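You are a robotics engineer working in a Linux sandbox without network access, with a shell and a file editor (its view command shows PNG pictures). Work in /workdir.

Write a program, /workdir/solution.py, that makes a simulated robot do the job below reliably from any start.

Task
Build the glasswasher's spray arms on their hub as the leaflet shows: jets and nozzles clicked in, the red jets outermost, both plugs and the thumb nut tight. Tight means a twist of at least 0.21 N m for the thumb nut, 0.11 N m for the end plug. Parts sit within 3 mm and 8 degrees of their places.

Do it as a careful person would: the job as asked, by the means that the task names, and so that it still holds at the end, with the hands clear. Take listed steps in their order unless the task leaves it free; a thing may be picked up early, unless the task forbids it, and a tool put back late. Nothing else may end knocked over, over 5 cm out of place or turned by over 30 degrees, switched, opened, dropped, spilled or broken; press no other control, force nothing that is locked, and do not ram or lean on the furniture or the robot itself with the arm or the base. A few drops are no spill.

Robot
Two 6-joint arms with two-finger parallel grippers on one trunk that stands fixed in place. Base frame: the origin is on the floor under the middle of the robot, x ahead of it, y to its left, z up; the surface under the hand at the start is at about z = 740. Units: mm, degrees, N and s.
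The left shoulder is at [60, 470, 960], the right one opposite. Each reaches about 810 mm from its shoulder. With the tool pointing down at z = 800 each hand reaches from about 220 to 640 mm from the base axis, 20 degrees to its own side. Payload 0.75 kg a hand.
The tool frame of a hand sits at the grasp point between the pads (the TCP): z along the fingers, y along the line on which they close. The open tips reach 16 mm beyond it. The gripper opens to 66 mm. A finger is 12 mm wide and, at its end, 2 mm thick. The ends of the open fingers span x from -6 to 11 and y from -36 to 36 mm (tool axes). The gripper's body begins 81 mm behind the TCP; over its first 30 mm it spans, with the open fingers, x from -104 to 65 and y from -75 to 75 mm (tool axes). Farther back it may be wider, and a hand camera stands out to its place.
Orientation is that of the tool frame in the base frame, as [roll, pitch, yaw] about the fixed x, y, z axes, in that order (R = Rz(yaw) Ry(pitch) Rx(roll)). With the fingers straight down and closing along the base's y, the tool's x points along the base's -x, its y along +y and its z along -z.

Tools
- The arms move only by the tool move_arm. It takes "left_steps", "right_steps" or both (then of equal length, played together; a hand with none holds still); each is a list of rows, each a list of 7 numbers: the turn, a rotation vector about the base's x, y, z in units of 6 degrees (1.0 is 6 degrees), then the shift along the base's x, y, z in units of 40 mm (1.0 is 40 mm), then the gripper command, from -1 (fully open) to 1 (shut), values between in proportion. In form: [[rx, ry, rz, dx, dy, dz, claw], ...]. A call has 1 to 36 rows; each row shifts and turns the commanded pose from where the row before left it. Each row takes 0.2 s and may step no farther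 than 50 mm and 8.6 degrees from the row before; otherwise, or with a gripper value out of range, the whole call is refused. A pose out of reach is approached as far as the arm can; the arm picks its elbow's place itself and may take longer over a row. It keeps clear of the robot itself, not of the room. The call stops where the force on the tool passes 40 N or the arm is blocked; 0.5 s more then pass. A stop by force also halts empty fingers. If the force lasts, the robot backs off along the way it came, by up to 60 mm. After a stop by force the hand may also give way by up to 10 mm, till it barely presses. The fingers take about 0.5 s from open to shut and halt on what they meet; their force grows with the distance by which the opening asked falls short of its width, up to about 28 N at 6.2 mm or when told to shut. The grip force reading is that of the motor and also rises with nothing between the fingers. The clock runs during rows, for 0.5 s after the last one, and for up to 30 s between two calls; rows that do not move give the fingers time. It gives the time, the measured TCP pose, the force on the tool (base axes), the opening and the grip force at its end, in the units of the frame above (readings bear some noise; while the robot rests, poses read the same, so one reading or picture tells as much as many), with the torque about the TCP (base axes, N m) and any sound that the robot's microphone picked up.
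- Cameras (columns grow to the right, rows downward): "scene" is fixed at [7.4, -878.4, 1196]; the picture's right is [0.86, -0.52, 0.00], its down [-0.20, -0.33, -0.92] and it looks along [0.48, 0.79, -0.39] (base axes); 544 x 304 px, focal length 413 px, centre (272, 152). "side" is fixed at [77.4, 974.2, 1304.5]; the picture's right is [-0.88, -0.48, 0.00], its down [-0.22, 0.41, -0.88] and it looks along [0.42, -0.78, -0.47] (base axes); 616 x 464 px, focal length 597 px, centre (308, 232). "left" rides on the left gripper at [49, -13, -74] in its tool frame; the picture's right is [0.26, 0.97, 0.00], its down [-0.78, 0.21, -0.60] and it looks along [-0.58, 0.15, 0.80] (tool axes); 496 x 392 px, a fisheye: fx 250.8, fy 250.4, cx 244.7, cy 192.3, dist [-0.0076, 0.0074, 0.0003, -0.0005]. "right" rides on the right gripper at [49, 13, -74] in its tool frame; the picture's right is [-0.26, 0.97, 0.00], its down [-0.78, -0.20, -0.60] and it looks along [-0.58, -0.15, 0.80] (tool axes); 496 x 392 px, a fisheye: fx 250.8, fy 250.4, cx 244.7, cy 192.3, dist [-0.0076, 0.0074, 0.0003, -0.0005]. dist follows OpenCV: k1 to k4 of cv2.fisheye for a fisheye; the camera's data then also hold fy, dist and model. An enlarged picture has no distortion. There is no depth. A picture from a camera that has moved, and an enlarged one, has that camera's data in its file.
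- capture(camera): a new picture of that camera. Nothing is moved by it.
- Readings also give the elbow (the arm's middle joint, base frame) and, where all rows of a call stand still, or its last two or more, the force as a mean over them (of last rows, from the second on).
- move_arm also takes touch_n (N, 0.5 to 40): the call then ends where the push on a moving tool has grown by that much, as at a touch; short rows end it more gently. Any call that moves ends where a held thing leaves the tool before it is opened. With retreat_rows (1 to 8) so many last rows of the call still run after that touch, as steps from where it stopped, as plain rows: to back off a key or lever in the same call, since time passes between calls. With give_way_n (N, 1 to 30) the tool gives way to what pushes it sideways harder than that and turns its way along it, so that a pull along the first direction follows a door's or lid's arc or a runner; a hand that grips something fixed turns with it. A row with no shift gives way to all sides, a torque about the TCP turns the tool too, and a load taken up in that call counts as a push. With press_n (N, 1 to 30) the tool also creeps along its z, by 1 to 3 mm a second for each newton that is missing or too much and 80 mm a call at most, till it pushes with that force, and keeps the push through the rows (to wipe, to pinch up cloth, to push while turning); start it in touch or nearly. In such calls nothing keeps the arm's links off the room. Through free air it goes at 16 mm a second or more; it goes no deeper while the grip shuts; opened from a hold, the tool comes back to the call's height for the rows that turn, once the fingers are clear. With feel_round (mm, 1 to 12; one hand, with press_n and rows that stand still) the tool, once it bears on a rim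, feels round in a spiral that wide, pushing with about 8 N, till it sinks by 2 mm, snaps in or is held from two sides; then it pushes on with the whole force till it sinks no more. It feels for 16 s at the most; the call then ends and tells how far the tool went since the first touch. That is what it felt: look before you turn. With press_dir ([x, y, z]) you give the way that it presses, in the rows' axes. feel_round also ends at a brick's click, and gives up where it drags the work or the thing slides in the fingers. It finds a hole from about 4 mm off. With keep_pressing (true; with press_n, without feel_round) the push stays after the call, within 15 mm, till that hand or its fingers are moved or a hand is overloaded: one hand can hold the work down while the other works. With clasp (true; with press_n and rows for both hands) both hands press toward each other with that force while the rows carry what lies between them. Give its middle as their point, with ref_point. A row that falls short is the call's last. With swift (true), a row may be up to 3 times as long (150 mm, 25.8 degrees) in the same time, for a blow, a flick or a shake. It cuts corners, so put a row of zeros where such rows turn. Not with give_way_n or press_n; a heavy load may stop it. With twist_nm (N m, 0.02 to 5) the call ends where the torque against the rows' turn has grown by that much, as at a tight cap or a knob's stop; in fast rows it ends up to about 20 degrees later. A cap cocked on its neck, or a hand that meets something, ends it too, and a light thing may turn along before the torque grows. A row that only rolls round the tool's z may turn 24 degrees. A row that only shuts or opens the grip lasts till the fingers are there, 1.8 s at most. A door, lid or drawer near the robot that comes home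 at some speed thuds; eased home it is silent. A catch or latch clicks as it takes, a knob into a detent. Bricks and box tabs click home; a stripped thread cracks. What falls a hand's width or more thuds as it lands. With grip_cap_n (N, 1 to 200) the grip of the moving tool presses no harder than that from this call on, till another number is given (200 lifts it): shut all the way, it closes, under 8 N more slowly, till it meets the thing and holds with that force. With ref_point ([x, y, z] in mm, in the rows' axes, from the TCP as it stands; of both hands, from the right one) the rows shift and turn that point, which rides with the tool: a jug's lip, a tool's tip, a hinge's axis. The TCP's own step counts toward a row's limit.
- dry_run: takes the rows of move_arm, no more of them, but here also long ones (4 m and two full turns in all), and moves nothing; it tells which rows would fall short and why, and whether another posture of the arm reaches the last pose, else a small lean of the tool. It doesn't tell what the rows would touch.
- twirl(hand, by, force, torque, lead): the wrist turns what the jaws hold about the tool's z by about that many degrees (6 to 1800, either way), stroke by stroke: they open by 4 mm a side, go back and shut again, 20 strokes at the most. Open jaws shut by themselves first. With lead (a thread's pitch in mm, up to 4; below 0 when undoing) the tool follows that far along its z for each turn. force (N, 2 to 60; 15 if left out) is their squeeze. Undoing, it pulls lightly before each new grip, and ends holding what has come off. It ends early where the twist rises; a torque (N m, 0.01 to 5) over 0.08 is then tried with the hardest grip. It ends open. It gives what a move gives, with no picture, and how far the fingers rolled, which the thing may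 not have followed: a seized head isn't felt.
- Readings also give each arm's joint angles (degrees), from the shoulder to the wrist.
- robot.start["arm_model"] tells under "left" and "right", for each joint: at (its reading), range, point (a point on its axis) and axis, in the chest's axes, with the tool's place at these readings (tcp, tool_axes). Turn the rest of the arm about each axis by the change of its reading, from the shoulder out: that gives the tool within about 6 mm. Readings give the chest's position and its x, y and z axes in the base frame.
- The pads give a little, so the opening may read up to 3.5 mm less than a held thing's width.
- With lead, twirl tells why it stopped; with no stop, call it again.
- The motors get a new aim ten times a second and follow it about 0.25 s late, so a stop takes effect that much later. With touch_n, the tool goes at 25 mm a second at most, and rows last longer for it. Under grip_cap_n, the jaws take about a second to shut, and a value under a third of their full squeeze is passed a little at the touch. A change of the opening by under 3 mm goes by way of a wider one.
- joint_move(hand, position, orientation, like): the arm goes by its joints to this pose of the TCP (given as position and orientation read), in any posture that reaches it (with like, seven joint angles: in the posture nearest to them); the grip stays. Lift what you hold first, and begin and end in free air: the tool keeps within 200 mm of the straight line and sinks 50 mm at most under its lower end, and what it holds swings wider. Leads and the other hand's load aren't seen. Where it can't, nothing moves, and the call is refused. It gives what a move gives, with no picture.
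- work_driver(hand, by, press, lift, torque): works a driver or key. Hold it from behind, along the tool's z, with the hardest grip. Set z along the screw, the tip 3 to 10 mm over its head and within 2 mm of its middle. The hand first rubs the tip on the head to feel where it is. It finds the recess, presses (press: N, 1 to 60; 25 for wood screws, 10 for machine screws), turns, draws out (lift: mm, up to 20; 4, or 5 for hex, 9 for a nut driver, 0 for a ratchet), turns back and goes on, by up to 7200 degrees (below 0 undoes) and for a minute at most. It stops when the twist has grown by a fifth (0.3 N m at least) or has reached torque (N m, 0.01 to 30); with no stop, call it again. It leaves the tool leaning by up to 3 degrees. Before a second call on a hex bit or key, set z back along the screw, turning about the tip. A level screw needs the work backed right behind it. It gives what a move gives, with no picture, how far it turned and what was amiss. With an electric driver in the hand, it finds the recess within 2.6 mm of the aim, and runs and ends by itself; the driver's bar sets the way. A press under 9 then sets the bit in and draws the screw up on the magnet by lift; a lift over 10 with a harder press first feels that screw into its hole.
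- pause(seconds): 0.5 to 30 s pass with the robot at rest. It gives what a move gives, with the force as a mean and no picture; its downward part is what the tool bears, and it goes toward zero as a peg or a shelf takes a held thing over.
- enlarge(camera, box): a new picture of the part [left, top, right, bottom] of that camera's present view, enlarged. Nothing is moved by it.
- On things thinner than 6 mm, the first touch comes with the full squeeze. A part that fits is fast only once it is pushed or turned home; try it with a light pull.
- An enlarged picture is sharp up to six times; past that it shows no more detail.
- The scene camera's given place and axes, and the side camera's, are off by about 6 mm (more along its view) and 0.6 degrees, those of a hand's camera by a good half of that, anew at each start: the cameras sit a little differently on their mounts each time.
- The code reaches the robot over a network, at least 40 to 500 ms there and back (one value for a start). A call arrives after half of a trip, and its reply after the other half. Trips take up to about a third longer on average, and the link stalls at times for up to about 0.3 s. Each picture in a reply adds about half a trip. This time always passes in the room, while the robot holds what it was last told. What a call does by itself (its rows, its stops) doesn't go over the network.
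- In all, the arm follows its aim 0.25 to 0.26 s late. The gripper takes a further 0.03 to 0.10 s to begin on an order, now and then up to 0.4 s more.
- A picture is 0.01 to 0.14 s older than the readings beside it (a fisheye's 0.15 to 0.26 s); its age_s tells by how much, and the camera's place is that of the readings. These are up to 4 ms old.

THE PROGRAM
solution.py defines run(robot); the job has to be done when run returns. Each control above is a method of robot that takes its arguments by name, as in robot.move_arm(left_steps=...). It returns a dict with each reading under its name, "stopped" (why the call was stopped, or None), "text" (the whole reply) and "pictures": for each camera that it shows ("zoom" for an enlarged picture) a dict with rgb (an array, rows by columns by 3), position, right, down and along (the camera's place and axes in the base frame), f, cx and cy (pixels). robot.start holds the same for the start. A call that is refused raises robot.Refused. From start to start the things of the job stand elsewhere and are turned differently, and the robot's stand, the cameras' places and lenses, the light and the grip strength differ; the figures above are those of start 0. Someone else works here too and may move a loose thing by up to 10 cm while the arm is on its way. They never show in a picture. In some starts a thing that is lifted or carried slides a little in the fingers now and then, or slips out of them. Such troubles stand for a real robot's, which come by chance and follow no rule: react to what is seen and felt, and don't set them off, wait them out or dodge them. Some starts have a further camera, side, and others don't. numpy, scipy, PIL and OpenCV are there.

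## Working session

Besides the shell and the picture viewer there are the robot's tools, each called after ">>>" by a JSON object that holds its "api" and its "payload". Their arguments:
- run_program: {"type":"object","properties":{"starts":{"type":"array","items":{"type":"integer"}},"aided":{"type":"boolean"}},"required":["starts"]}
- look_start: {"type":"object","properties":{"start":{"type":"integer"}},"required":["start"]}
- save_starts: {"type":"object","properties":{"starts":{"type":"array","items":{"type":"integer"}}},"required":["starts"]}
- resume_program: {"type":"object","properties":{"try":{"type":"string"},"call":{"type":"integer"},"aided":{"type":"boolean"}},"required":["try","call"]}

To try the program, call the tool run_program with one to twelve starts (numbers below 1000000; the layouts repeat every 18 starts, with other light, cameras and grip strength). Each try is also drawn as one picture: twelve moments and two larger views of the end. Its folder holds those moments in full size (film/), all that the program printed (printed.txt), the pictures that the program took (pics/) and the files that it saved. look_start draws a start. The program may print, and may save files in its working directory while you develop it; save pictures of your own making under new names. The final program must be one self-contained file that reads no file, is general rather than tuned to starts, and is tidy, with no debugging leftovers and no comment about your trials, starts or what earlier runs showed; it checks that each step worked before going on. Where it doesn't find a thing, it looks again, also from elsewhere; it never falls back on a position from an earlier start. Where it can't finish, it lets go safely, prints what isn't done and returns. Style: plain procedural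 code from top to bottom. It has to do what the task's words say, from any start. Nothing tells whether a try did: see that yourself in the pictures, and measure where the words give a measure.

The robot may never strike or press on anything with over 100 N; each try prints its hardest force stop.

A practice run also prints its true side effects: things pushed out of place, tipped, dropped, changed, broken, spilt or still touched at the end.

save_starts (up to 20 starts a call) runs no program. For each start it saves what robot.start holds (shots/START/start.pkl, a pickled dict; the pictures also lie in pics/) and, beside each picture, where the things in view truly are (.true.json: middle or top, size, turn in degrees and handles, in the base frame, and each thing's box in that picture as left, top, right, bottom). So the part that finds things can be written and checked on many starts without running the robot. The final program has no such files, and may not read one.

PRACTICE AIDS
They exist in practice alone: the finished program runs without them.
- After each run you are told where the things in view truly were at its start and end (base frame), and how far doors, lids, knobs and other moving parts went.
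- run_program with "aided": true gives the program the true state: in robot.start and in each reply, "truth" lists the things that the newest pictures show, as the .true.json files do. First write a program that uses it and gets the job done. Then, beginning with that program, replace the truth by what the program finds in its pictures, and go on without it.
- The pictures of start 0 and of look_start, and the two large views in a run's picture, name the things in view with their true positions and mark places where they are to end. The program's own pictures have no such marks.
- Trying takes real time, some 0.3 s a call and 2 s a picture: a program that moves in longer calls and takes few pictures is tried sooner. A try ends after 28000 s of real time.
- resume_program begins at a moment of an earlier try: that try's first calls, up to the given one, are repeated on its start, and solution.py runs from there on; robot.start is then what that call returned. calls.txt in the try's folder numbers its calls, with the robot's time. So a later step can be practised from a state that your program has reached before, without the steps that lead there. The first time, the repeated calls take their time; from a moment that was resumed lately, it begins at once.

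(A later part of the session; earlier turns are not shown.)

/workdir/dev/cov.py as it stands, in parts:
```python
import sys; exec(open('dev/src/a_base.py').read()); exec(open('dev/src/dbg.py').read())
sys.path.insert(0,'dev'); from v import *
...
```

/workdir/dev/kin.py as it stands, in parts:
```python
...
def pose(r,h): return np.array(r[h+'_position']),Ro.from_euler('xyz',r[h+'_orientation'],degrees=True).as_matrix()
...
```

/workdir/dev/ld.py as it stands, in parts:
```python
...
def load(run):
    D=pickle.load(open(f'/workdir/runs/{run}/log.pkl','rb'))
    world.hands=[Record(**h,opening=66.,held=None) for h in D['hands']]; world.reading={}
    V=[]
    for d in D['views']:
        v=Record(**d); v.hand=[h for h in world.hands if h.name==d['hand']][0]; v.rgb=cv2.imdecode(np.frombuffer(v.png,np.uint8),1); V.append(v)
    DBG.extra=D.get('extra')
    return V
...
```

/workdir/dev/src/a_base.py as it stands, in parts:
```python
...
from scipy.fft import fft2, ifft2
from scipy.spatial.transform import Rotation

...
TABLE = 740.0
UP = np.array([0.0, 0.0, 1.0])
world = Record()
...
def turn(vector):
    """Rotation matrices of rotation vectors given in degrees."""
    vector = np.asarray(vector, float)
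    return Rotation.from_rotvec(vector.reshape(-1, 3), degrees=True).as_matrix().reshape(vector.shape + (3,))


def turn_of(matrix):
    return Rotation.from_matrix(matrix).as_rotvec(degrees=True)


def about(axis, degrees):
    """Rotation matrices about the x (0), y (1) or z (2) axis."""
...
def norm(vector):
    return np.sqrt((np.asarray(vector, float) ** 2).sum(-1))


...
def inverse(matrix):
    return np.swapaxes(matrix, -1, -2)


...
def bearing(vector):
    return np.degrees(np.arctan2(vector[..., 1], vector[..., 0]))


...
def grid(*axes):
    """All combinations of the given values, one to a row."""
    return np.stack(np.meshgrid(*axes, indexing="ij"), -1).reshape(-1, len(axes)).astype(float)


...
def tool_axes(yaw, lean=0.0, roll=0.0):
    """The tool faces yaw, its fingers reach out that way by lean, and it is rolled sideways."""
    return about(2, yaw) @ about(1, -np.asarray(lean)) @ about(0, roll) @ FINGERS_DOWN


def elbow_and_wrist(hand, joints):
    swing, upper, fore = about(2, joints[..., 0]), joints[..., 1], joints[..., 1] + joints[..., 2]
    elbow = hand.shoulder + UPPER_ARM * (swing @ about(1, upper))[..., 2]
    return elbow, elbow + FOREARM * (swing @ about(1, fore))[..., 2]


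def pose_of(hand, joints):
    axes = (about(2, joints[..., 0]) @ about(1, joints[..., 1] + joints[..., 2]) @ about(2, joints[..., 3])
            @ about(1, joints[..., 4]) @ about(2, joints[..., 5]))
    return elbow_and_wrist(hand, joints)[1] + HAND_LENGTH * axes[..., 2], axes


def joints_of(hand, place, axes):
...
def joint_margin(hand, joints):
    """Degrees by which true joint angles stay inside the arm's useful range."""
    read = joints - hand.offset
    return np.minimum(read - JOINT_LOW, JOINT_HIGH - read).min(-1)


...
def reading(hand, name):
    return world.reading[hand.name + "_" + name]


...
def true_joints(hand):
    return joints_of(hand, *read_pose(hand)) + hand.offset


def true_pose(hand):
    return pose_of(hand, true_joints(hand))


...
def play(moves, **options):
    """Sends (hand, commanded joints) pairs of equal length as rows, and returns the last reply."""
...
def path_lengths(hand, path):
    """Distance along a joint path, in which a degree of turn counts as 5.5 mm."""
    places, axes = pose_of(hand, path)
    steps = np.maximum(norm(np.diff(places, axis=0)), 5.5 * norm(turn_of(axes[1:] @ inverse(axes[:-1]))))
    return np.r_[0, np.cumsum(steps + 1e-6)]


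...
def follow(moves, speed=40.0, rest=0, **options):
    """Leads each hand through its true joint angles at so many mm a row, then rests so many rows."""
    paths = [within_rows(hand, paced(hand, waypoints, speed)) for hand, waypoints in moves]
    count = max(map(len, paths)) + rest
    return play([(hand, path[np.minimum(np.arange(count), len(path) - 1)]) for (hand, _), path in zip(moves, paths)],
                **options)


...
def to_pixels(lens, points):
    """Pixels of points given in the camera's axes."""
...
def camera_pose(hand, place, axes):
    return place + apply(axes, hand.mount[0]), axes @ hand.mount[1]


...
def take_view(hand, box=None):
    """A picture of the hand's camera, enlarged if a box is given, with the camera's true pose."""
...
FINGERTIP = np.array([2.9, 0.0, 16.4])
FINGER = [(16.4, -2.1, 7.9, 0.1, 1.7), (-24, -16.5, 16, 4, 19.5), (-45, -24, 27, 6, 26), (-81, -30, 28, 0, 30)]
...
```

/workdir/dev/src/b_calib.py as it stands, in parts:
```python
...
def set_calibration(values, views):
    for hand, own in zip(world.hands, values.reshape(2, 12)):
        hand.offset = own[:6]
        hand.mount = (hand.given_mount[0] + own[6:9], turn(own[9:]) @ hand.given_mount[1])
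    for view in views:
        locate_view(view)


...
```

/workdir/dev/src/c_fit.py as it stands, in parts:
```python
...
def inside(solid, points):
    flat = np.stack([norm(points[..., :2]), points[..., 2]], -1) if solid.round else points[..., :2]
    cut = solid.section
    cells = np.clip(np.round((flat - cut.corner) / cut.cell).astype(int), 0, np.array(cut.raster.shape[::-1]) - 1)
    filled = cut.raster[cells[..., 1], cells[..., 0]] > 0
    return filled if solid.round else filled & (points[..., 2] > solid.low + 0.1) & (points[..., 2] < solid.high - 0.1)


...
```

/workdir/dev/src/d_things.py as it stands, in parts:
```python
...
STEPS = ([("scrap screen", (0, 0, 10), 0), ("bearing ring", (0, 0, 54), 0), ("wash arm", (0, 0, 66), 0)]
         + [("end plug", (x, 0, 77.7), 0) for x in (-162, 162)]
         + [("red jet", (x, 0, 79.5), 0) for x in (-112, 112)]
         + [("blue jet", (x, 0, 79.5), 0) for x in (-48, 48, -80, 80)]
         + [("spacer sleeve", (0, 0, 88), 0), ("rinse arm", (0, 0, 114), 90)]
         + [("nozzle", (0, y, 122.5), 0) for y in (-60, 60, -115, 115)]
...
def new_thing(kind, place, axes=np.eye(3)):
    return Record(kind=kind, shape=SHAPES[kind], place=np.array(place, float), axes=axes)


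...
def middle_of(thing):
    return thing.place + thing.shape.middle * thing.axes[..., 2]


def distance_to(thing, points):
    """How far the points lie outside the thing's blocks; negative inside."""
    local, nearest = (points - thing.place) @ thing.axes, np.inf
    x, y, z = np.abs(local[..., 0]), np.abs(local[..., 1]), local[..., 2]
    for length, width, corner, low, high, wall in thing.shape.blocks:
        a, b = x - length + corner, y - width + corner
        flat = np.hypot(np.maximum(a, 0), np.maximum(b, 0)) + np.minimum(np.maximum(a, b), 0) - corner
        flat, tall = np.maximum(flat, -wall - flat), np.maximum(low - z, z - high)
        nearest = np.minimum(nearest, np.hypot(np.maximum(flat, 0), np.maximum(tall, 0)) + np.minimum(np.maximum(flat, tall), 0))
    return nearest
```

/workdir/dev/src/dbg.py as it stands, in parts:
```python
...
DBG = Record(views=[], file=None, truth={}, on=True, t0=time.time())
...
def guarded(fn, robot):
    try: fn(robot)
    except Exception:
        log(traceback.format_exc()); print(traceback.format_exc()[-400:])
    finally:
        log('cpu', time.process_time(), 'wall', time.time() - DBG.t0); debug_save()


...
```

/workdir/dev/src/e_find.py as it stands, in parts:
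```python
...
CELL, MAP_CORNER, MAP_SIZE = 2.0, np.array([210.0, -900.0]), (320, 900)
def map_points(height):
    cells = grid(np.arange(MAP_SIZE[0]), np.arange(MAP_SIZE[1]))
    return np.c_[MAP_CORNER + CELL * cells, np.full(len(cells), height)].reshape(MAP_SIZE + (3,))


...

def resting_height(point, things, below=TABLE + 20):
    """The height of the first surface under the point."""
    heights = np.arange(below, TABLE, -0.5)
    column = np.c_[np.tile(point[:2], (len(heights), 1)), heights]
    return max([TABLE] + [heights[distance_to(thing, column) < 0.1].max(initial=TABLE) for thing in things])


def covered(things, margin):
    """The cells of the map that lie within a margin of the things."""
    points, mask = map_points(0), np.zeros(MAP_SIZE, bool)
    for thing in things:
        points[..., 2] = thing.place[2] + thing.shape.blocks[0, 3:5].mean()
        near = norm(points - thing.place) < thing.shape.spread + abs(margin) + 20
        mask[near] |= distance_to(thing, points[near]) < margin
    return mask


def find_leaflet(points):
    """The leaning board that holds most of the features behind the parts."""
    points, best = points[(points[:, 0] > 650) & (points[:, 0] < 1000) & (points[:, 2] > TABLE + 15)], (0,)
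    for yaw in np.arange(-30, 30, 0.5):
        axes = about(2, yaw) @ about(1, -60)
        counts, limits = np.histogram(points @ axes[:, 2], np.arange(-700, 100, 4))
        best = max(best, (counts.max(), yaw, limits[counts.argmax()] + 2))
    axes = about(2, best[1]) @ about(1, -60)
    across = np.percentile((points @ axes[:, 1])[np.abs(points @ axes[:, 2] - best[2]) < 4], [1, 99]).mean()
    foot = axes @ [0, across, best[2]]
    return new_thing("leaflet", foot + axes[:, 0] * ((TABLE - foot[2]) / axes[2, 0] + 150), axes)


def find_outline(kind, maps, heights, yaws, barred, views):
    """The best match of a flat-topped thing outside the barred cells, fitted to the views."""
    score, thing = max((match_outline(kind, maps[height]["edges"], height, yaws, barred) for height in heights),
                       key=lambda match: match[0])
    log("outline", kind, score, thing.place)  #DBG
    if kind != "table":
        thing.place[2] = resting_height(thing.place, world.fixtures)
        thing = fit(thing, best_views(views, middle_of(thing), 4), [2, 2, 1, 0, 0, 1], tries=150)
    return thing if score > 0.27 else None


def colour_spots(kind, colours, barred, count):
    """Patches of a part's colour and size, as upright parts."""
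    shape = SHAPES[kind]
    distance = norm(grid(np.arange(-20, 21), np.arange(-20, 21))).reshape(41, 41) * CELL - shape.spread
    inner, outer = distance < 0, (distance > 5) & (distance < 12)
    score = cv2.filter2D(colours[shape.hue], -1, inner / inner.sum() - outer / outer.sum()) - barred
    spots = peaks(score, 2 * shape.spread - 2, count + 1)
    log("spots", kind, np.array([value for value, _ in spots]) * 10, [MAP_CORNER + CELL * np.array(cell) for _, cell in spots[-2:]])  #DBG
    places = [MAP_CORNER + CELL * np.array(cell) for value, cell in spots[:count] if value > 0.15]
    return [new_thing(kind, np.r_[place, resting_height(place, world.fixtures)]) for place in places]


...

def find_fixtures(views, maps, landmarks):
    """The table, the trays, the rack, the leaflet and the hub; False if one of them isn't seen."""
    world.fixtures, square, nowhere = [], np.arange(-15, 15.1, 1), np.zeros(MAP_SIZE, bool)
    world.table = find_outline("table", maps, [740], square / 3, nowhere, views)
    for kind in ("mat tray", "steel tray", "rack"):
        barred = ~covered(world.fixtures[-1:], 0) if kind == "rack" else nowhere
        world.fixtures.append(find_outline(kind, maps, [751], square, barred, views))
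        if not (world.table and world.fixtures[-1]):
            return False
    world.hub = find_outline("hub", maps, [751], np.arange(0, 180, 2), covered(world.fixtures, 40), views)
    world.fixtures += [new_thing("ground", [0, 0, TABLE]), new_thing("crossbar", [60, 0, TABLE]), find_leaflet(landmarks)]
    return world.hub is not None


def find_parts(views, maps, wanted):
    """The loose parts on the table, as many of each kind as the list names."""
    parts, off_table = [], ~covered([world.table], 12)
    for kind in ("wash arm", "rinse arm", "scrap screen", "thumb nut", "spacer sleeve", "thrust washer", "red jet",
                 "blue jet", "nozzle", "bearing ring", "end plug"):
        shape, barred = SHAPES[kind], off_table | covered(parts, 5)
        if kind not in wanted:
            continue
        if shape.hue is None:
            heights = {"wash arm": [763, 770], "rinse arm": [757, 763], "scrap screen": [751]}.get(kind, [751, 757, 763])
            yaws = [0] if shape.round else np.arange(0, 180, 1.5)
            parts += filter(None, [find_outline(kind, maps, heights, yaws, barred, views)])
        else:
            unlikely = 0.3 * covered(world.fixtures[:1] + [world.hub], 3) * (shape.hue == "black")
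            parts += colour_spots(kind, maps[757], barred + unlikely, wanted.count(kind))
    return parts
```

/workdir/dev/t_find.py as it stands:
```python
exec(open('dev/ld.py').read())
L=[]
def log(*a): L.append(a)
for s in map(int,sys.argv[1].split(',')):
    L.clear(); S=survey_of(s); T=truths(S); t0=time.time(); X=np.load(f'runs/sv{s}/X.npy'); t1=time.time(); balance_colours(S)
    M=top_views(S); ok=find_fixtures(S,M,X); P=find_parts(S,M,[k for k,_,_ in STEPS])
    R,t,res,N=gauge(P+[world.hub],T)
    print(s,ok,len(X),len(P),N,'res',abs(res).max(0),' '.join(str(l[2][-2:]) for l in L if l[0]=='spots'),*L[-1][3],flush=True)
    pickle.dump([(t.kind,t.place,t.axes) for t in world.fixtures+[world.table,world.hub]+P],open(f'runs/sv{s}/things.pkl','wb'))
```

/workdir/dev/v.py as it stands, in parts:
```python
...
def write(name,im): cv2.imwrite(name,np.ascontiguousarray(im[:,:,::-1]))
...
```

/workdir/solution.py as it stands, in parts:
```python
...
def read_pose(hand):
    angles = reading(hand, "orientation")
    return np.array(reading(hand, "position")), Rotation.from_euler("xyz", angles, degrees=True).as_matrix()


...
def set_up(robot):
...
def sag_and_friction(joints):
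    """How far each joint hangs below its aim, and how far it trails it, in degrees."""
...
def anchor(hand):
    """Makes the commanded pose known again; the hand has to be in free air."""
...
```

```bash
cd /workdir; python3 - <<'EOF'
s=open('dev/src/d_things.py').read()
i=s.index('def distance_to')
s=s[:i]+'''def box_distance(a, b):
    return np.hypot(np.maximum(a, 0), np.maximum(b, 0)) + np.minimum(np.maximum(a, b), 0)


def side_distance(box, local):
    """How far points in a thing's axes lie outside the plan of one of its blocks."""
    length, width, corner, _, _, wall = box
    flat = box_distance(np.abs(local[..., 0]) - length + corner, np.abs(local[..., 1]) - width + corner) - corner
    return np.maximum(flat, -wall - flat)


def distance_to(thing, points):
    """How far the points lie outside the thing's blocks; negative inside."""
    local = (points - thing.place) @ thing.axes
    return np.min([box_distance(side_distance(box, local), np.maximum(box[3] - local[..., 2], local[..., 2] - box[4]))
                   for box in thing.shape.blocks], 0)


def plan_distance(thing, points):
    """How far the points lie beside the thing, seen from above."""
    flat = (points[..., :2] - middle_of(thing)[:2]) @ about(2, bearing(thing.axes[:, 0]))[:2, :2]
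    if thing.axes[2, 2] < 0.99 and thing.shape.round:
        return norm(flat) - max(thing.shape.spread, thing.shape.middle) - 2
    return np.min([side_distance(box, flat) for box in thing.shape.blocks], 0)


def floor_height(points):
    """The height of the table, the tray or the rack at the points."""
    heights = np.full(points.shape[:-1], TABLE)
    for thing, top in zip(world.trays, (8, 4, 14)):
        heights[plan_distance(thing, points) < 0] = TABLE + top
    return heights


'''
open('dev/src/d_things.py','w').write(s)
s=open('dev/src/e_find.py').read()
i=s.index('def resting_height'); j=s.index('def find_leaflet')
s=s[:i]+'''def covered(things, margin):
    """The cells of the map that lie within a margin of the things."""
    points, mask = map_points(0), np.zeros(MAP_SIZE, bool)
    for thing in things:
        near = norm(points[..., :2] - thing.place[:2]) < thing.shape.reach + margin + 20
        mask[near] |= plan_distance(thing, points[near]) < margin
    return mask


'''+s[j:]
s=s.replace("resting_height(thing.place, world.fixtures)","floor_height(thing.place)").replace("resting_height(place, world.fixtures)","floor_height(place)")
i=s.index('def find_fixtures'); j=s.index('def find_parts')
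s=s[:i]+'''def find_fixtures(views, maps, landmarks):
    """The table, the trays, the rack, the leaflet and the hub; False if one of them isn't seen."""
    world.trays, square, nowhere = [], np.arange(-15, 15.1, 1), np.zeros(MAP_SIZE, bool)
    world.table = find_outline("table", maps, [740], square / 3, nowhere, views)
    for kind in ("mat tray", "steel tray", "rack"):
        barred = ~covered(world.trays[-1:], 0) if kind == "rack" else nowhere
        world.trays.append(find_outline(kind, maps, [751], square, barred, views))
        if not (world.table and world.trays[-1]):
            return False
    world.hub = find_outline("hub", maps, [751], np.arange(0, 180, 2), covered(world.trays, 40), views)
    world.leaflet = find_leaflet(landmarks)
    world.room = [new_thing("ground", [0, 0, TABLE]), new_thing("crossbar", [60, 0, TABLE]), world.leaflet]
    return world.hub is not None


'''+s[j:]
s=s.replace("parts, off_table = [], ~covered([world.table], 12)","parts, off_table = [], ~covered([world.table], 12) | (distance_to(world.leaflet, map_points(757)) < 0)")
s=s.replace("covered(world.fixtures[:1] + [world.hub], 3)","covered(world.trays[:1] + [world.hub], 3)")
open('dev/src/e_find.py','w').write(s)
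s=open('dev/t_find.py').read()
s=s.replace("world.fixtures+[world.table,world.hub]+P","world.trays+world.room+[world.table,world.hub]+P")
open('dev/t_find.py','w').write(s)
s=open('dev/src/a_base.py').read()
s=s.replace("from scipy.spatial.transform","from scipy.ndimage import gaussian_filter1d\nfrom scipy.sparse import coo_matrix\nfrom scipy.sparse.csgraph import dijkstra\nfrom scipy.spatial import cKDTree\nfrom scipy.spatial.transform")
open('dev/src/a_base.py','w').write(s)
EOF
cat > dev/src/f_plan.py <<'EOF'
# ---------------------------------------------------------------- keeping clear

BODY_BALLS = np.array([(x, y, -96, 16) for x in (-8, 8) for y in range(-60, 61, 24)]
                      + [(x, y, z, 18) for x, z in ((47, -88), (50, -115)) for y in (-24, 0, 24)]
                      + [(-88, 0, -114, 24), (-55, 0, -130, 24), (-25, 0, -125, 24), (0, 0, -145, 42), (0, 0, -200, 42)], float)


def hand_balls(opening):
    """Balls (x, y, z, radius in the tool's axes) that fill the gripper."""
    balls, table = [], np.array(FINGER)[::-1]
    for z in (15.6, 10, 2, -9, -24, -42, -62):
        back, front, inner, outer = (np.interp(z, table[:, 0], column) for column in table.T[1:])
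        radius = (outer - inner) / 2
        balls += [(x, side * (opening / 2 + inner + radius), z, radius) for side in (-1, 1)
                  for x in np.linspace(back + radius, front - radius, 3)]
    return np.vstack([balls, BODY_BALLS])


def thing_balls(shape):
    """Balls, in its own axes, that cover a thing."""
    points = grid(np.linspace(-1, 1, 2 * int(shape.blocks[:, 0].max() / 20) + 1),
                  np.linspace(-1, 1, 2 * int(shape.blocks[:, 1].max() / 20) + 1))
    radius = min(shape.blocks[:, 1].max(), 15)
    points = points * (shape.blocks[:, :2].max(0) - radius)
    return np.c_[points, np.full((len(points), 2), [min(shape.middle, radius - 2), radius])]


def obstacles(*without):
    return [thing for thing in world.room + world.trays + [world.hub] + world.loose + list(world.fitted.values())
            if not any(thing is other for other in without)]


def clearance(hand, joints, balls, things, far=40.0):
    """The least gap between the things and the forearm or the tool's balls, at each row of joint angles."""
    places, axes = pose_of(hand, joints)
    elbows, wrists = elbow_and_wrist(hand, joints)
    forearm = wrists[:, None] + np.array([[0.2], [0.4], [0.6]]) * (elbows - wrists)[:, None]
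    points = np.hstack([places[:, None] + balls[:, :3] @ inverse(axes), forearm]).reshape(-1, 3)
    radii, gaps = np.tile(np.r_[balls[:, 3], [40] * 3], len(joints)), np.full(len(points), far)
    x, y, bottom = points[:, 0].copy(), points[:, 1].copy(), points[:, 2] - radii - far
    for thing in things:
        span, top = thing.shape.reach + far + radii, thing.place[2] + thing.shape.height
        top = top if thing.axes[2, 2] > 0.999 else top + thing.shape.reach
        near = np.flatnonzero((bottom < top) & (np.abs(x - thing.place[0]) < span) & (np.abs(y - thing.place[1]) < span))
        gaps[near] = np.minimum(gaps[near], distance_to(thing, points[near]) - radii[near])
    return gaps.reshape(len(joints), -1).min(1)


def carried_balls(hand):
    balls = hand_balls(hand.opening if hand.held is None else hand.held.shape.width)
    if hand.held is None:
        return balls
    own = thing_balls(hand.held.shape)
    return np.vstack([balls, np.c_[hand.hold[0] + own[:, :3] @ hand.hold[1].T, own[:, 3]]])


def route(hand, goal):
    """A short path of joint angles to the goal that rises over, or draws back from, whatever is in the way."""
    start = true_joints(hand)
    length = path_lengths(hand, np.linspace(start, goal, 12))[-1]
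    count = int(np.clip(length / 18, 3, 70))
    nodes = grid(np.arange(count), np.arange(20), np.arange(3))
    joints = (start + nodes[:, :1] / (count - 1) * (goal - start) + nodes[:, 1:2] * [0, -1.8, 0, 0, 1.8, 0]
              + nodes[:, 2:] * [0, -7.0, 14, 0, -7, 0])
    joints[:, 4] = np.clip(joints[:, 4], min(start[4], goal[4], 16), max(start[4], goal[4], 116))
    gaps = clearance(hand, joints, carried_balls(hand), obstacles(hand.held))
    toll = 1 + ((40 - gaps) / 13) ** 4 + 1e4 * (joint_margin(hand, joints) < -4)
    a, b = cKDTree(nodes).query_pairs(1.8, output_type="ndarray").T
    lengths = norm((nodes[a] - nodes[b]) * [length / count + 1, 15, 45]) * (toll[a] + toll[b])
    before = dijkstra(coo_matrix((lengths, (a, b)), shape=(len(nodes),) * 2), False, 0, True)[1]
    chain = [(count - 1) * 60]
    while chain[-1]:
        chain.append(before[chain[-1]])
    path = joints[chain[::-1]]
    padded = np.vstack([2 * path[0] - path[:0:-1], path, 2 * path[-1] - path[-2::-1]])
    if gaps[chain].min() < 8: log("route tight", gaps[chain[::-1]])  #DBG
    return gaussian_filter1d(padded, 1.0, axis=0)[len(path):2 * len(path) - 1]


# ---------------------------------------------------------------- choosing grips

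LEANS = np.arange(-172.5, 181, 7.5)
GRIP_DEPTH, HOVER = 4.5, 42.0


def grip_pose(thing, azimuth, lean, roll=0.0):
    """The tool's pose on a thing, leaning from its axis; the tips stay just above the foot of its grip band."""
    low, high = thing.shape.band
    low += max(1.5, high - low - 14)
    cosine, sine = np.cos(np.radians(lean)), np.abs(np.sin(np.radians(lean)))
    height = np.where(cosine > 0, low + GRIP_DEPTH * cosine + 5 * sine,
                      np.minimum(low + 5, thing.shape.height - 2 + GRIP_DEPTH * cosine - 5 * sine))
    axes = thing.axes @ tool_axes(azimuth, lean, roll)
    return thing.place + height[..., None] * thing.axes[:, 2] - axes @ (FINGERTIP - [0, 0, GRIP_DEPTH]), axes


def grip_options(hand, thing, things, gap, leans=LEANS, may_roll=False, rise=15.0):
    """For each lean, the cost, azimuth and roll of the hand's best grip on a thing in this pose."""
    azimuths = np.arange(0, 360, 12) if thing.shape.round else [0, 180]
    rolls = np.arange(-24, 25, 6) if may_roll and not thing.shape.round else [0]
    options = grid(leans, azimuths, rolls)
    places, axes = grip_pose(thing, options[:, 1], options[:, 0], options[:, 2])
    joints = joints_of(hand, places, axes)
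    margin = np.minimum(joint_margin(hand, joints), joint_margin(hand, joints_of(hand, places + rise * UP, axes)))
    good = np.flatnonzero((margin > 2) & (axes[:, 2, 2] < -0.45))
    costs = np.full(len(options), np.inf)
    if len(good):
        balls, joints = hand_balls(min(66, thing.shape.width + 2 * gap)), joints[good]
        tips = balls[:, 2] > 0
        room = np.minimum(clearance(hand, joints, balls[tips], things, 12) + 2.5,
                          clearance(hand, joints, balls[~tips] + [0, 0, 0, 1] * balls[~tips, 2:3] * -0.06, things, 12) + 1)
        tilt = np.degrees(np.arccos(-axes[good, 2, 2]))
        costs[good] = (((options[good, 0] - 10) / 90) ** 2 + (tilt / 45) ** 4 + (options[good, 2] / 12) ** 2
                       + 3 * np.exp(-margin[good] / 5) + ((joints[:, 3] / 200) ** 2 + (joints[:, 5] / 200) ** 2)
                       + 0.5 * (axes[good, 2, 0] > 0.1) + 8 * np.exp(-room) + 0.5 * np.exp(-room / 6))
    costs, options = costs.reshape(len(leans), -1), options.reshape(len(leans), -1, 3)
    best = costs.argmin(1)
    return np.c_[costs[np.arange(len(leans)), best], options[np.arange(len(leans)), best, 1:]]


EOF
cat > dev/src/g_act.py <<'EOF'
# ---------------------------------------------------------------- moving the hands

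def park_joints(hand):
    return joints_of(hand, np.array([340, hand.side * 560, 980]), tool_axes(hand.side * 10, -10))


def lead(hand, joints):
    """Takes the hand through free air; False if the move was stopped."""
    reply = follow([(hand, route(hand, joints))], rest=1)
    if reply["stopped"]: log("travel stopped:", reply["stopped"])  #DBG
    return not reply["stopped"]


def park(hand):
    if np.abs(true_joints(hand) - park_joints(hand)).max() > 8:
        lead(hand, park_joints(hand))


def travel(hand, place, axes):
    """Takes the hand to a pose with the other hand out of its way."""
    park(next(other for other in world.hands if other is not hand))
    return lead(hand, joints_of(hand, place, axes))


def glide(hand, place, axes, speed=12.0, **options):
    """A short straight move."""
    here, held = true_pose(hand)
    share = np.linspace(0, 1, int(norm(place - here) / 15) + 2)[1:, None]
    waypoints = joints_of(hand, here + share * (place - here), turn(share * turn_of(axes @ held.T)) @ held)
    reply = follow([(hand, waypoints)], speed, **options)
    log("   glide", (true_pose(hand)[0] - place), turn_of(true_pose(hand)[1] @ axes.T), "F", np.array(reading(hand, "force")), reply["stopped"] or "", reply.get("sounds", reply.get("sound", "")))  #DBG
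    return reply


def settle(hand, place, axes, tolerance=0.8, tries=4):
    """Glides to a pose and corrects what the joints' friction leaves over; False if the move was stopped."""
    for _ in range(tries):
        if glide(hand, place, axes)["stopped"]:
            return False
        miss = true_pose(hand)[0] - place
        if norm(miss * [1, 1, 0.5]) < tolerance:
            break
    return True


def set_jaws(hand, opening, rows=3, **options):
    hand.opening = float(np.clip(opening, 0, 66))
    return play([(hand, np.tile(hand.command, (rows, 1)))], **options)


def look(hand, point, size):
    """An enlarged picture of about so many mm round a point."""
    place, axes = camera_pose(hand, *true_pose(hand))
    half = np.clip(hand.lens.focal[0] * size / norm(point - place) / 2, 42, 150)
    middle = np.clip(to_pixels(hand.lens, (point - place) @ axes), half, hand.lens.size - half)
    return take_view(hand, np.r_[middle - half, middle + half].round())


def move_to(thing, result):
    thing.place, thing.axes = result.place, result.axes


def held_pose(hand):
    place, axes = true_pose(hand)
    return place + axes @ hand.hold[0], axes @ hand.hold[1]


def note_hold(hand, thing):
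    place, axes = true_pose(hand)
    hand.hold = (axes.T @ (thing.place - place), axes.T @ thing.axes)


def tool_for(hand, place, axes):
    """The tool's pose that brings the held thing to this pose."""
    tool = axes @ hand.hold[1].T
    return place - tool @ hand.hold[0], tool


def seat_of(step):
    kind, place, yaw = STEPS[step]
    return new_thing(kind, world.hub.place + world.hub.axes @ place, world.hub.axes @ about(2, yaw))


EOF
cat >> dev/src/dbg.py <<'EOF'
def start_no(): return int(os.getcwd().split('_start')[-1].split('/')[0].split('_')[0])
def cached_survey(s):
    set_calibration(np.load(f'/workdir/runs/sv{s}/cal.npy'),[])
    L=pickle.load(open(f'/workdir/runs/sv{s}/things.pkl','rb')); T=[new_thing(*a) for a in L]
    world.trays,world.room,world.table,world.hub,world.loose=T[:3],T[3:6],T[6],T[7],T[8:]; world.leaflet=T[5]; world.fitted={}
    for h,g in zip(world.hands,np.load(f'/workdir/runs/sv{s}/grey.npy')): h.grey=g
EOF
echo "    np.save(f'runs/sv{s}/grey.npy',[h.grey for h in world.hands])" >> dev/t_find.py
(OMP_NUM_THREADS=1 python3 dev/t_find.py 0,1,2,3,4,5,6,7,8 & OMP_NUM_THREADS=1 python3 dev/t_find.py 9,10,11,12,13,14,15,16,17; wait) | sort -n | cut -c1-60,105-
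grep -h "sound" -r dev/*.py | head -3; head -c 1500 runs/012_start0/printed.txt; cat dev/e6.py | head -50
```

```text
0 True 2403 19 [] res [2.2 3.7 2.2] [8.7 3.3] [6.5 0. ] [4.1] [ 414. -116.] [ 400. -350.]
1 True 2438 19 [] res [2.1 4.2 2.1] [9.2 3.3] [5.9 0. ] [6.4[ 548. -274.] [ 708. -606.]
2 True 1683 19 [] res [1.5 2.6 1.3] [8.6 2.8] [6.8 0. ] [6.4] [ 316. -646.] [252. 220.]
3 True 2877 19 [] res [3.6 2.4 2.2] [7.5 3.8] [5.2 0. ] [9.6] [ 306. -190.] [244. 222.]
4 True 2604 19 [] res [1.7 4.  4.5] [7.7 3. ] [7.1 0. ] [4.7] [ 276. -404.] [ 398. -354.]
5 True 2713 19 [] res [3.9 3.4 1.5] [7.3 2.9] [4.6 0. ] [9.4[ 290. -104.] [ 694. -458.]
6 True 2351 19 [] res [2.  1.8 2. ] [7.9 3. ] [7.2 0. ] [9.8] [ 382. -412.] [ 698. -508.]
7 True 2436 19 [] res [1.8 2.3 4.2] [7.8 3.5] [4.1 0. ] [8.3] [ 414. -130.] [ 700. -556.]
8 True 3082 19 [] res [2.3 1.6 6.6] [8.3 3.8] [6.5 0. ] [9.7] [ 286. -184.] [ 256. -132.]
9 True 2774 19 [] res [2.9 2.8 1.9] [8.1 3.2] [6.9 0. ] [9.3] [ 332. -122.] [ 686. -550.]
10 True 2316 19 [] res [1.9 2.  2. ] [7.3 3.5] [3.9 0. ] [6.5] [330. -32.] [ 688. -466.]
11 True 2548 19 [] res [3.1 1.8 2.4] [8.8 3.3] [5.3 0. ] [7.9] [ 310. -232.] [ 242. -290.]
12 True 3034 19 [] res [3.2 5.8 3.6] [8.1 3.5] [5. 0.] [8.4  [ 440. -366.] [252. 216.]
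13 True 2701 19 [] res [1.7 2.2 1.6] [7.3 4. ] [6.6 0. ] [9. [ 322. -256.] [ 702. -512.]
14 True 3209 19 [] res [1.4 2.6 2.2] [7.7 2.4] [7.2 1.3] [5.3] [ 272. -366.] [ 392. -460.]
15 True 2390 19 [] res [1.  2.1 1. ] [8.  3.3] [4.5 0. ] [9.3] [ 388. -188.] [662. 248.]
16 True 1364 19 [] res [4.6 3.  1.5] [9.1 3.7] [5.1 0. ] [8.8] [ 290. -370.] [ 252. -218.]
17 True 1229 19 [] res [1.5 1.4 1.7] [8.9 3.4] [4.9 0. ] [7.4] [ 326. -322.] [ 624. -752.]
    print(tag,'t',r['time'],'p',p,'err',p-g.cmd[h][0],torv(R@g.cmd[h][1].T),'F',r[h+'_force'],'M',r[h+'_moment'],'op',r[h+'_opening'],r[h+'_gripper_force'],'q',r[h+'_joint angles'],r['stopped'] or '',r.get('sound',''))
L1,L2,L3=305.94,300.,200.
S={'left':np.array([60,470,960.]),'right':np.array([60,-470,960.])}
def Rz(a): c,s=np.cos(a),np.sin(a); return np.array([[c,-s,0],[s,c,0],[0,0,1]])
def Ry(a): c,s=np.cos(a),np.sin(a); return np.array([[c,0,s],[0,1,0],[-s,0,c]])
def fk(h,q):
    a=np.radians(q); A=Rz(a[0]); b=a[1]+a[2]
    R=A@Ry(b)@Rz(a[3])@Ry(a[4])@Rz(a[5])
    return S[h]+A@[L1*np.sin(a[1])+L2*np.sin(b),0,L1*np.cos(a[1])+L2*np.cos(b)]+L3*R[:,2],R
def ik(h,p,R):
    W=p-L3*R[:,2]-S[h]; a1=np.arctan2(W[1],W[0]); r=np.hypot(W[0],W[1]); d=np.hypot(r,W[2])
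    a3=np.arccos(np.clip((d*d-L1*L1-L2*L2)/(2*L1*L2),-1,1))
    a2=np.arctan2(r,W[2])-np.arctan2(L2*np.sin(a3),L1+L2*np.cos(a3))
    M=(Rz(a1)@Ry(a2+a3)).T@R
    return np.degrees([a1,a2,a3,np.arctan2(M[1,2],M[0,2]),np.arccos(M[2,2]),np.arctan2(M[2,1],-M[2,0])])
HH=('left','right'); Q={}; M=[]
def jm(h,p,R):
    r=call('joint_move',hand=h,position=[float(x) for x in p],orientation=[float(x) for x in Ro.from_matrix(R).as_euler('xyz',degrees=True)]); Q[h]=ik(h,np.array(p,float),R)
def play(paths,tag,**k):
    rows={}
    for h,qs in paths.items():
        rows[h+'_steps']=[]; p,R=fk(h,Q[h])
        for q in qs:
            p2,R2=fk(h,q); rows[h+'_steps'].append([float(x) for x in [*torv(R2@R.T)/6,*(p2-p)/40,-1]]); p,R=p2,R2
        Q[h]=np.array(qs[-1])
    r=call('move_arm',**rows,**k)
    for h in paths: M.append(dict(h=h,tag=tag,cmd=Q[h].copy(),q=ik(h,*pose(h)),F=r[h+'_force'],M=r[h+'_moment'],t=r['time'],stopped=r['stopped'],j=r[h+'_joint angles']))
def line(T,tag,n,ease=False):
    s=np.arange(1,n+1)/n
    if ease: s=s*s*(3-2*s)
    play({h:[Q[h]+(T[h]-Q[h])*x for x in s] for h in T},tag)
def run(robot):
    init(robot)
    for h,s in zip(HH,(1,-1)): jm(h,[400,s*400,950],tool(0))
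    rng=np.random.default_rng(2)
    P=[(400,420,950,0,0),(300,330,830,-30,0),(620,440,830,0,0),(500,420,830,60,0),(730,450,850,0,40),(560,480,840,-70,30),(430,450,830,100,20),(520,400,850,0,-30)]
    for x,y,z,yaw,t in P:
        T={h:ik(h,np.array([x,s*y,z+20.]),tool(s*yaw,t)) for h,s in zip(HH,(1,-1))}
        line(T,'big',36,True)
        d=np.array([2,2,-2.5,2,2,2.])
        line({h:T[h]+d for h in T},'+',6)
        line({h:T[h]-d*.3 for h in T},'-',6)
        if x in (400,620):
            for i in range(4): line({h:Q[h]-d*.06 for h in T},'s-',1)
            for i in range(10): line({h:Q[h]+d*.1 for h in T},'s+',1)
            for i in range(2): line({h:Q[h]+d*.5 for h in T},'b+',1)
            line({h:Q[h] for h in T},'still',10)
        pickle.dump(M,open('M.pkl','wb'))
```

```bash
cd /workdir; cat > dev/mk.sh <<'EOF'
#!/bin/bash
# mk.sh X : solution = sources + dbg + dev/X.py
cd /workdir; cat dev/src/[a-y]_*.py dev/src/dbg.py dev/$1.py > solution.py; python3 -m py_compile solution.py && wc -l solution.py
EOF
chmod +x dev/mk.sh
cat > dev/x2.py <<'EOF'
BOSS=Record(band=(15,30),width=36,round=True,height=54)
def see_hub(hand,spread=(4,4,2,0,0,3)):
    v=look(hand,world.hub.place+20*UP,260); f=fit(world.hub,[v],spread); log('hub',f.place,bearing(f.axes[:,0]),f.support,f.place-world.hub.place); move_to(world.hub,f)
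def main(robot):
    set_up(robot); s=start_no(); cached_survey(s)
    for hand in world.hands: anchor(hand)
    goal,steer={6:((420,150),-30),12:((400,190),0),14:((440,-110),30),1:((430,40),0),17:((430,-150),-25),13:((420,170),30)}[s]
    boss=Record(shape=BOSS,place=world.hub.place,axes=np.eye(3)); hand=min(world.hands,key=lambda h:norm(h.shoulder-boss.place))
    C=grip_options(hand,boss,obstacles(),7); i=C[:,0].argmin(); log(hand.name,LEANS[i],C[i]); 
    p,R=grip_pose(boss,C[i,1],LEANS[i]); hand.opening=66
    travel(hand,p-70*R[:,2],R); see_hub(hand); boss.place=world.hub.place; p,R=grip_pose(boss,C[i,1],LEANS[i])
    hand.opening=52; settle(hand,p,R,1.5); r=set_jaws(hand,0,4); log(r['text']); log(list(r)); take_view(hand)
    c0=true_pose(hand); b0=c0[1].T@(boss.place-c0[0]); d=np.r_[goal,boss.place[2]]-boss.place
    cp,cR=pose_of(hand,hand.command+hand.offset); cb=cp+cR@b0
    n=int(norm(d)/8)+1
    for part in np.array_split(np.arange(1,n+4)/n,4):
        Q=[]
        for t in part:
            Rt=about(2,steer*t)@cR; Q.append(joints_of(hand,cb+d*t-Rt@b0,Rt)-hand.offset)
        r=play([(hand,np.array(Q))]); tp=true_pose(hand)
        log('t',t,'boss',tp[0]+tp[1]@b0-boss.place,'cmd',d*t,'turn',turn_of(tp[1]@c0[1].T),'F',np.array(reading(hand,'force')),reading(hand,'moment'),reading(hand,'opening'),r['stopped'])
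        if r['stopped']: break
    take_view(hand)
    q=joints_of(hand,*read_pose(hand)); play([(hand,np.linspace(hand.command,q-sag_and_friction(q)[0],4)[1:])]); tp=true_pose(hand); log('unloaded',tp[0]+tp[1]@b0-boss.place,reading(hand,'force'))
    set_jaws(hand,60); y0=bearing(world.hub.axes[:,0]); world.hub.place=np.r_[(tp[0]+tp[1]@b0)[:2],boss.place[2]]
    glide(hand,tp[0]-70*tp[1][:,2]+15*UP,tp[1],25)
    see_hub(hand,(5,5,2,0,0,15)); see_hub(hand); log('turned',bearing(world.hub.axes[:,0])-y0)
def run(robot): guarded(main,robot)
EOF
dev/mk.sh x2
```

```text
1196 solution.py
```

>>> {"api": "run_program", "payload": {"starts": [6,12,14,17]}}

```text
start 6: the program ran to its end; ended at 28 s after 18 calls; force stops 0; side effects: none; picture: runs/016_start6/film.png
truly, at the start (base frame, mm): spray arm hub middle [565.0, 150.0, 816.0], turned -23.0 degrees; scrap screen middle [605.0, -270.0, 757.0], turned -90.0 degrees; bearing ring middle [544.0, 511.0, 754.0], turned 7.0 degrees; wash arm middle [540.0, 365.0, 759.0], turned 0.0 degrees; spacer sleeve middle [583.0, 602.0, 753.0], turned -107.0 degrees; rinse arm middle [540.0, 440.0, 756.0], turned -90.0 degrees; thrust washer middle [432.0, 496.0, 752.0], turned -47.0 degrees; thumb nut middle [670.0, -79.0, 750.0], turned 98.0 degrees; wash jet middle [515.0, 6.0, 751.0], turned -133.0 degrees; wash jet middle [365.0, -241.0, 753.0], turned 75.0 degrees; wash jet middle [412.0, -60.0, 751.0], turned 59.0 degrees; wash jet middle [451.0, -72.0, 751.0], turned 75.0 degrees; drive jet middle [338.0, -285.0, 751.0], turned -31.0 degrees; drive jet middle [341.0, 14.0, 751.0], turned 146.0 degrees; end plug middle [383.0, -410.0, 756.0], turned 83.0 degrees; end plug middle [741.0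, -213.0, 756.0], turned -145.0 degrees
truly, at the end (base frame, mm): spray arm hub middle [437.0, 166.0, 816.0], turned -29.0 degrees; scrap screen middle [605.0, -270.0, 757.0], turned -90.0 degrees; bearing ring middle [544.0, 511.0, 754.0], turned 7.0 degrees; wash arm middle [540.0, 365.0, 759.0], turned 0.0 degrees; spacer sleeve middle [583.0, 602.0, 753.0], turned -107.0 degrees; rinse arm middle [540.0, 440.0, 756.0], turned -90.0 degrees; thrust washer middle [432.0, 496.0, 752.0], turned -47.0 degrees; thumb nut middle [670.0, -79.0, 750.0], turned 98.0 degrees; wash jet middle [515.0, 6.0, 751.0], turned -133.0 degrees; wash jet middle [365.0, -241.0, 753.0], turned 75.0 degrees; wash jet middle [412.0, -60.0, 751.0], turned 59.0 degrees; wash jet middle [451.0, -72.0, 751.0], turned 75.0 degrees; drive jet middle [338.0, -285.0, 751.0], turned -31.0 degrees; drive jet middle [341.0, 14.0, 751.0], turned 146.0 degrees; end plug middle [383.0, -410.0, 756.0], turned 83.0 degrees; end plug middle [741.0, -213.0, 756.0], turned -145.0 degrees

start 12: the program ran to its end; ended at 30 s after 18 calls; force stops 0; side effects: none; picture: runs/016_start12/film.png
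truly, at the start (base frame, mm): spray arm hub middle [495.0, 150.0, 816.0], turned -90.0 degrees; scrap screen middle [555.0, -220.0, 757.0], turned -90.0 degrees; bearing ring middle [671.0, 549.0, 754.0], turned -163.0 degrees; wash arm middle [498.0, 399.0, 759.0], turned -6.0 degrees; spacer sleeve middle [456.0, 293.0, 753.0], turned 136.0 degrees; rinse arm middle [505.0, 474.0, 756.0], turned -96.0 degrees; thrust washer middle [502.0, 682.0, 744.0], turned -59.0 degrees; thumb nut middle [660.0, -119.0, 750.0], turned -28.0 degrees; wash jet middle [313.0, -176.0, 755.0], turned -15.0 degrees; wash jet middle [540.0, -13.0, 751.0], turned 132.0 degrees; wash jet middle [287.0, 50.0, 751.0], turned 149.0 degrees; wash jet middle [393.0, 45.0, 751.0], turned 126.0 degrees; drive jet middle [348.0, 74.0, 751.0], turned -33.0 degrees; drive jet middle [333.0, 22.0, 751.0], turned -48.0 degrees; end plug middle [578.0, -344.0, 752.0], turned -8.0 degrees; end plug middle [440.0, -361.0, 756.0], turned -136.0 degrees
truly, at the end (base frame, mm): spray arm hub middle [396.0, 202.0, 816.0], turned -92.0 degrees; scrap screen middle [555.0, -220.0, 757.0], turned -90.0 degrees; bearing ring middle [671.0, 549.0, 754.0], turned -163.0 degrees; wash arm middle [498.0, 399.0, 759.0], turned -6.0 degrees; spacer sleeve middle [449.0, 315.0, 753.0], turned 123.0 degrees; rinse arm middle [505.0, 474.0, 756.0], turned -96.0 degrees; thrust washer middle [502.0, 682.0, 744.0], turned -59.0 degrees; thumb nut middle [660.0, -119.0, 750.0], turned -28.0 degrees; wash jet middle [313.0, -176.0, 755.0], turned -15.0 degrees; wash jet middle [540.0, -13.0, 751.0], turned 132.0 degrees; wash jet middle [287.0, 50.0, 751.0], turned 149.0 degrees; wash jet middle [393.0, 45.0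, 751.0], turned 126.0 degrees; drive jet middle [348.0, 74.0, 751.0], turned -33.0 degrees; drive jet middle [333.0, 22.0, 751.0], turned -48.0 degrees; end plug middle [578.0, -344.0, 752.0], turned -8.0 degrees; end plug middle [440.0, -361.0, 756.0], turned -136.0 degrees

start 14: the program ran to its end; ended at 33 s after 18 calls; force stops 0; side effects: none; picture: runs/016_start14/film.png
truly, at the start (base frame, mm): spray arm hub middle [534.0, 27.0, 816.0], turned 4.0 degrees; scrap screen middle [555.0, -420.0, 757.0], turned -90.0 degrees; bearing ring middle [601.0, 450.0, 746.0], turned -108.0 degrees; wash arm middle [515.0, 189.0, 759.0], turned 0.0 degrees; spacer sleeve middle [663.0, 336.0, 761.0], turned 112.0 degrees; rinse arm middle [515.0, 264.0, 756.0], turned -90.0 degrees; thrust washer middle [315.0, 94.0, 744.0], turned -156.0 degrees; thumb nut middle [320.0, -581.0, 750.0], turned -144.0 degrees; wash jet middle [394.0, -13.0, 751.0], turned -83.0 degrees; wash jet middle [633.0, -134.0, 751.0], turned -116.0 degrees; wash jet middle [374.0, -275.0, 756.0], turned 9.0 degrees; wash jet middle [567.0, -177.0, 751.0], turned 50.0 degrees; drive jet middle [648.0, -222.0, 751.0], turned -136.0 degrees; drive jet middle [273.0, -418.0, 751.0], turned 52.0 degrees; end plug middle [366.0, -223.0, 756.0], turned 122.0 degrees; end plug middle [276.0, -362.0, 756.0], turned -47.0 degrees
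truly, at the end (base frame, mm): spray arm hub middle [451.0, 24.0, 816.0], turned 12.0 degrees; scrap screen middle [555.0, -420.0, 757.0], turned -90.0 degrees; bearing ring middle [601.0, 450.0, 746.0], turned -108.0 degrees; wash arm middle [515.0, 189.0, 759.0], turned 0.0 degrees; spacer sleeve middle [663.0, 336.0, 761.0], turned 112.0 degrees; rinse arm middle [515.0, 264.0, 756.0], turned -90.0 degrees; thrust washer middle [315.0, 94.0, 744.0], turned -156.0 degrees; thumb nut middle [320.0, -581.0, 750.0], turned -144.0 degrees; wash jet middle [322.0, 26.0, 749.0], turned 138.0 degrees; wash jet middle [633.0, -134.0, 751.0], turned -116.0 degrees; wash jet middle [374.0, -275.0, 756.0], turned 9.0 degrees; wash jet middle [567.0, -177.0, 751.0], turned 50.0 degrees; drive jet middle [648.0, -222.0, 751.0], turned -136.0 degrees; drive jet middle [273.0, -418.0, 751.0], turned 52.0 degrees; end plug middle [366.0, -223.0, 756.0], turned 122.0 degrees; end plug middle [276.0, -362.0, 756.0], turned -47.0 degrees

start 17: the program ran to its end; ended at 34 s after 18 calls; force stops 0; side effects: none; picture: runs/016_start17/film.png
truly, at the start (base frame, mm): spray arm hub middle [562.0, -186.0, 816.0], turned 109.0 degrees; scrap screen middle [555.0, -520.0, 757.0], turned -90.0 degrees; bearing ring middle [484.0, 20.0, 746.0], turned 43.0 degrees; wash arm middle [490.0, 115.0, 759.0], turned 0.0 degrees; spacer sleeve middle [461.0, 354.0, 753.0], turned 129.0 degrees; rinse arm middle [490.0, 190.0, 756.0], turned -90.0 degrees; thrust washer middle [523.0, 365.0, 744.0], turned 32.0 degrees; thumb nut middle [403.0, -656.0, 750.0], turned 59.0 degrees; wash jet middle [422.0, -320.0, 751.0], turned -167.0 degrees; wash jet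 middle [484.0, -378.0, 755.0], turned 109.0 degrees; wash jet middle [556.0, -632.0, 751.0], turned -39.0 degrees; wash jet middle [592.0, -409.0, 755.0], turned -153.0 degrees; drive jet middle [312.0, -185.0, 751.0], turned -105.0 degrees; drive jet middle [381.0, -327.0, 751.0], turned -116.0 degrees; end plug middle [329.0, -324.0, 756.0], turned -4.0 degrees; end plug middle [475.0, -656.0, 756.0], turned -84.0 degrees
truly, at the end (base frame, mm): spray arm hub middle [498.0, -196.0, 816.0], turned 106.0 degrees; scrap screen middle [555.0, -520.0, 757.0], turned -90.0 degrees; bearing ring middle [484.0, 20.0, 746.0], turned 43.0 degrees; wash arm middle [490.0, 115.0, 759.0], turned 0.0 degrees; spacer sleeve middle [461.0, 354.0, 753.0], turned 129.0 degrees; rinse arm middle [490.0, 190.0, 756.0], turned -90.0 degrees; thrust washer middle [523.0, 365.0, 744.0], turned 32.0 degrees; thumb nut middle [403.0, -656.0, 750.0], turned 59.0 degrees; wash jet middle [422.0, -320.0, 751.0], turned -167.0 degrees; wash jet middle [484.0, -378.0, 755.0], turned 109.0 degrees; wash jet middle [556.0, -632.0, 751.0], turned -39.0 degrees; wash jet middle [592.0, -409.0, 755.0], turned -153.0 degrees; drive jet middle [312.0, -185.0, 751.0], turned -105.0 degrees; drive jet middle [381.0, -327.0, 751.0], turned -116.0 degrees; end plug middle [329.0, -324.0, 756.0], turned -4.0 degrees; end plug middle [475.0, -656.0, 756.0], turned -84.0 degrees
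```

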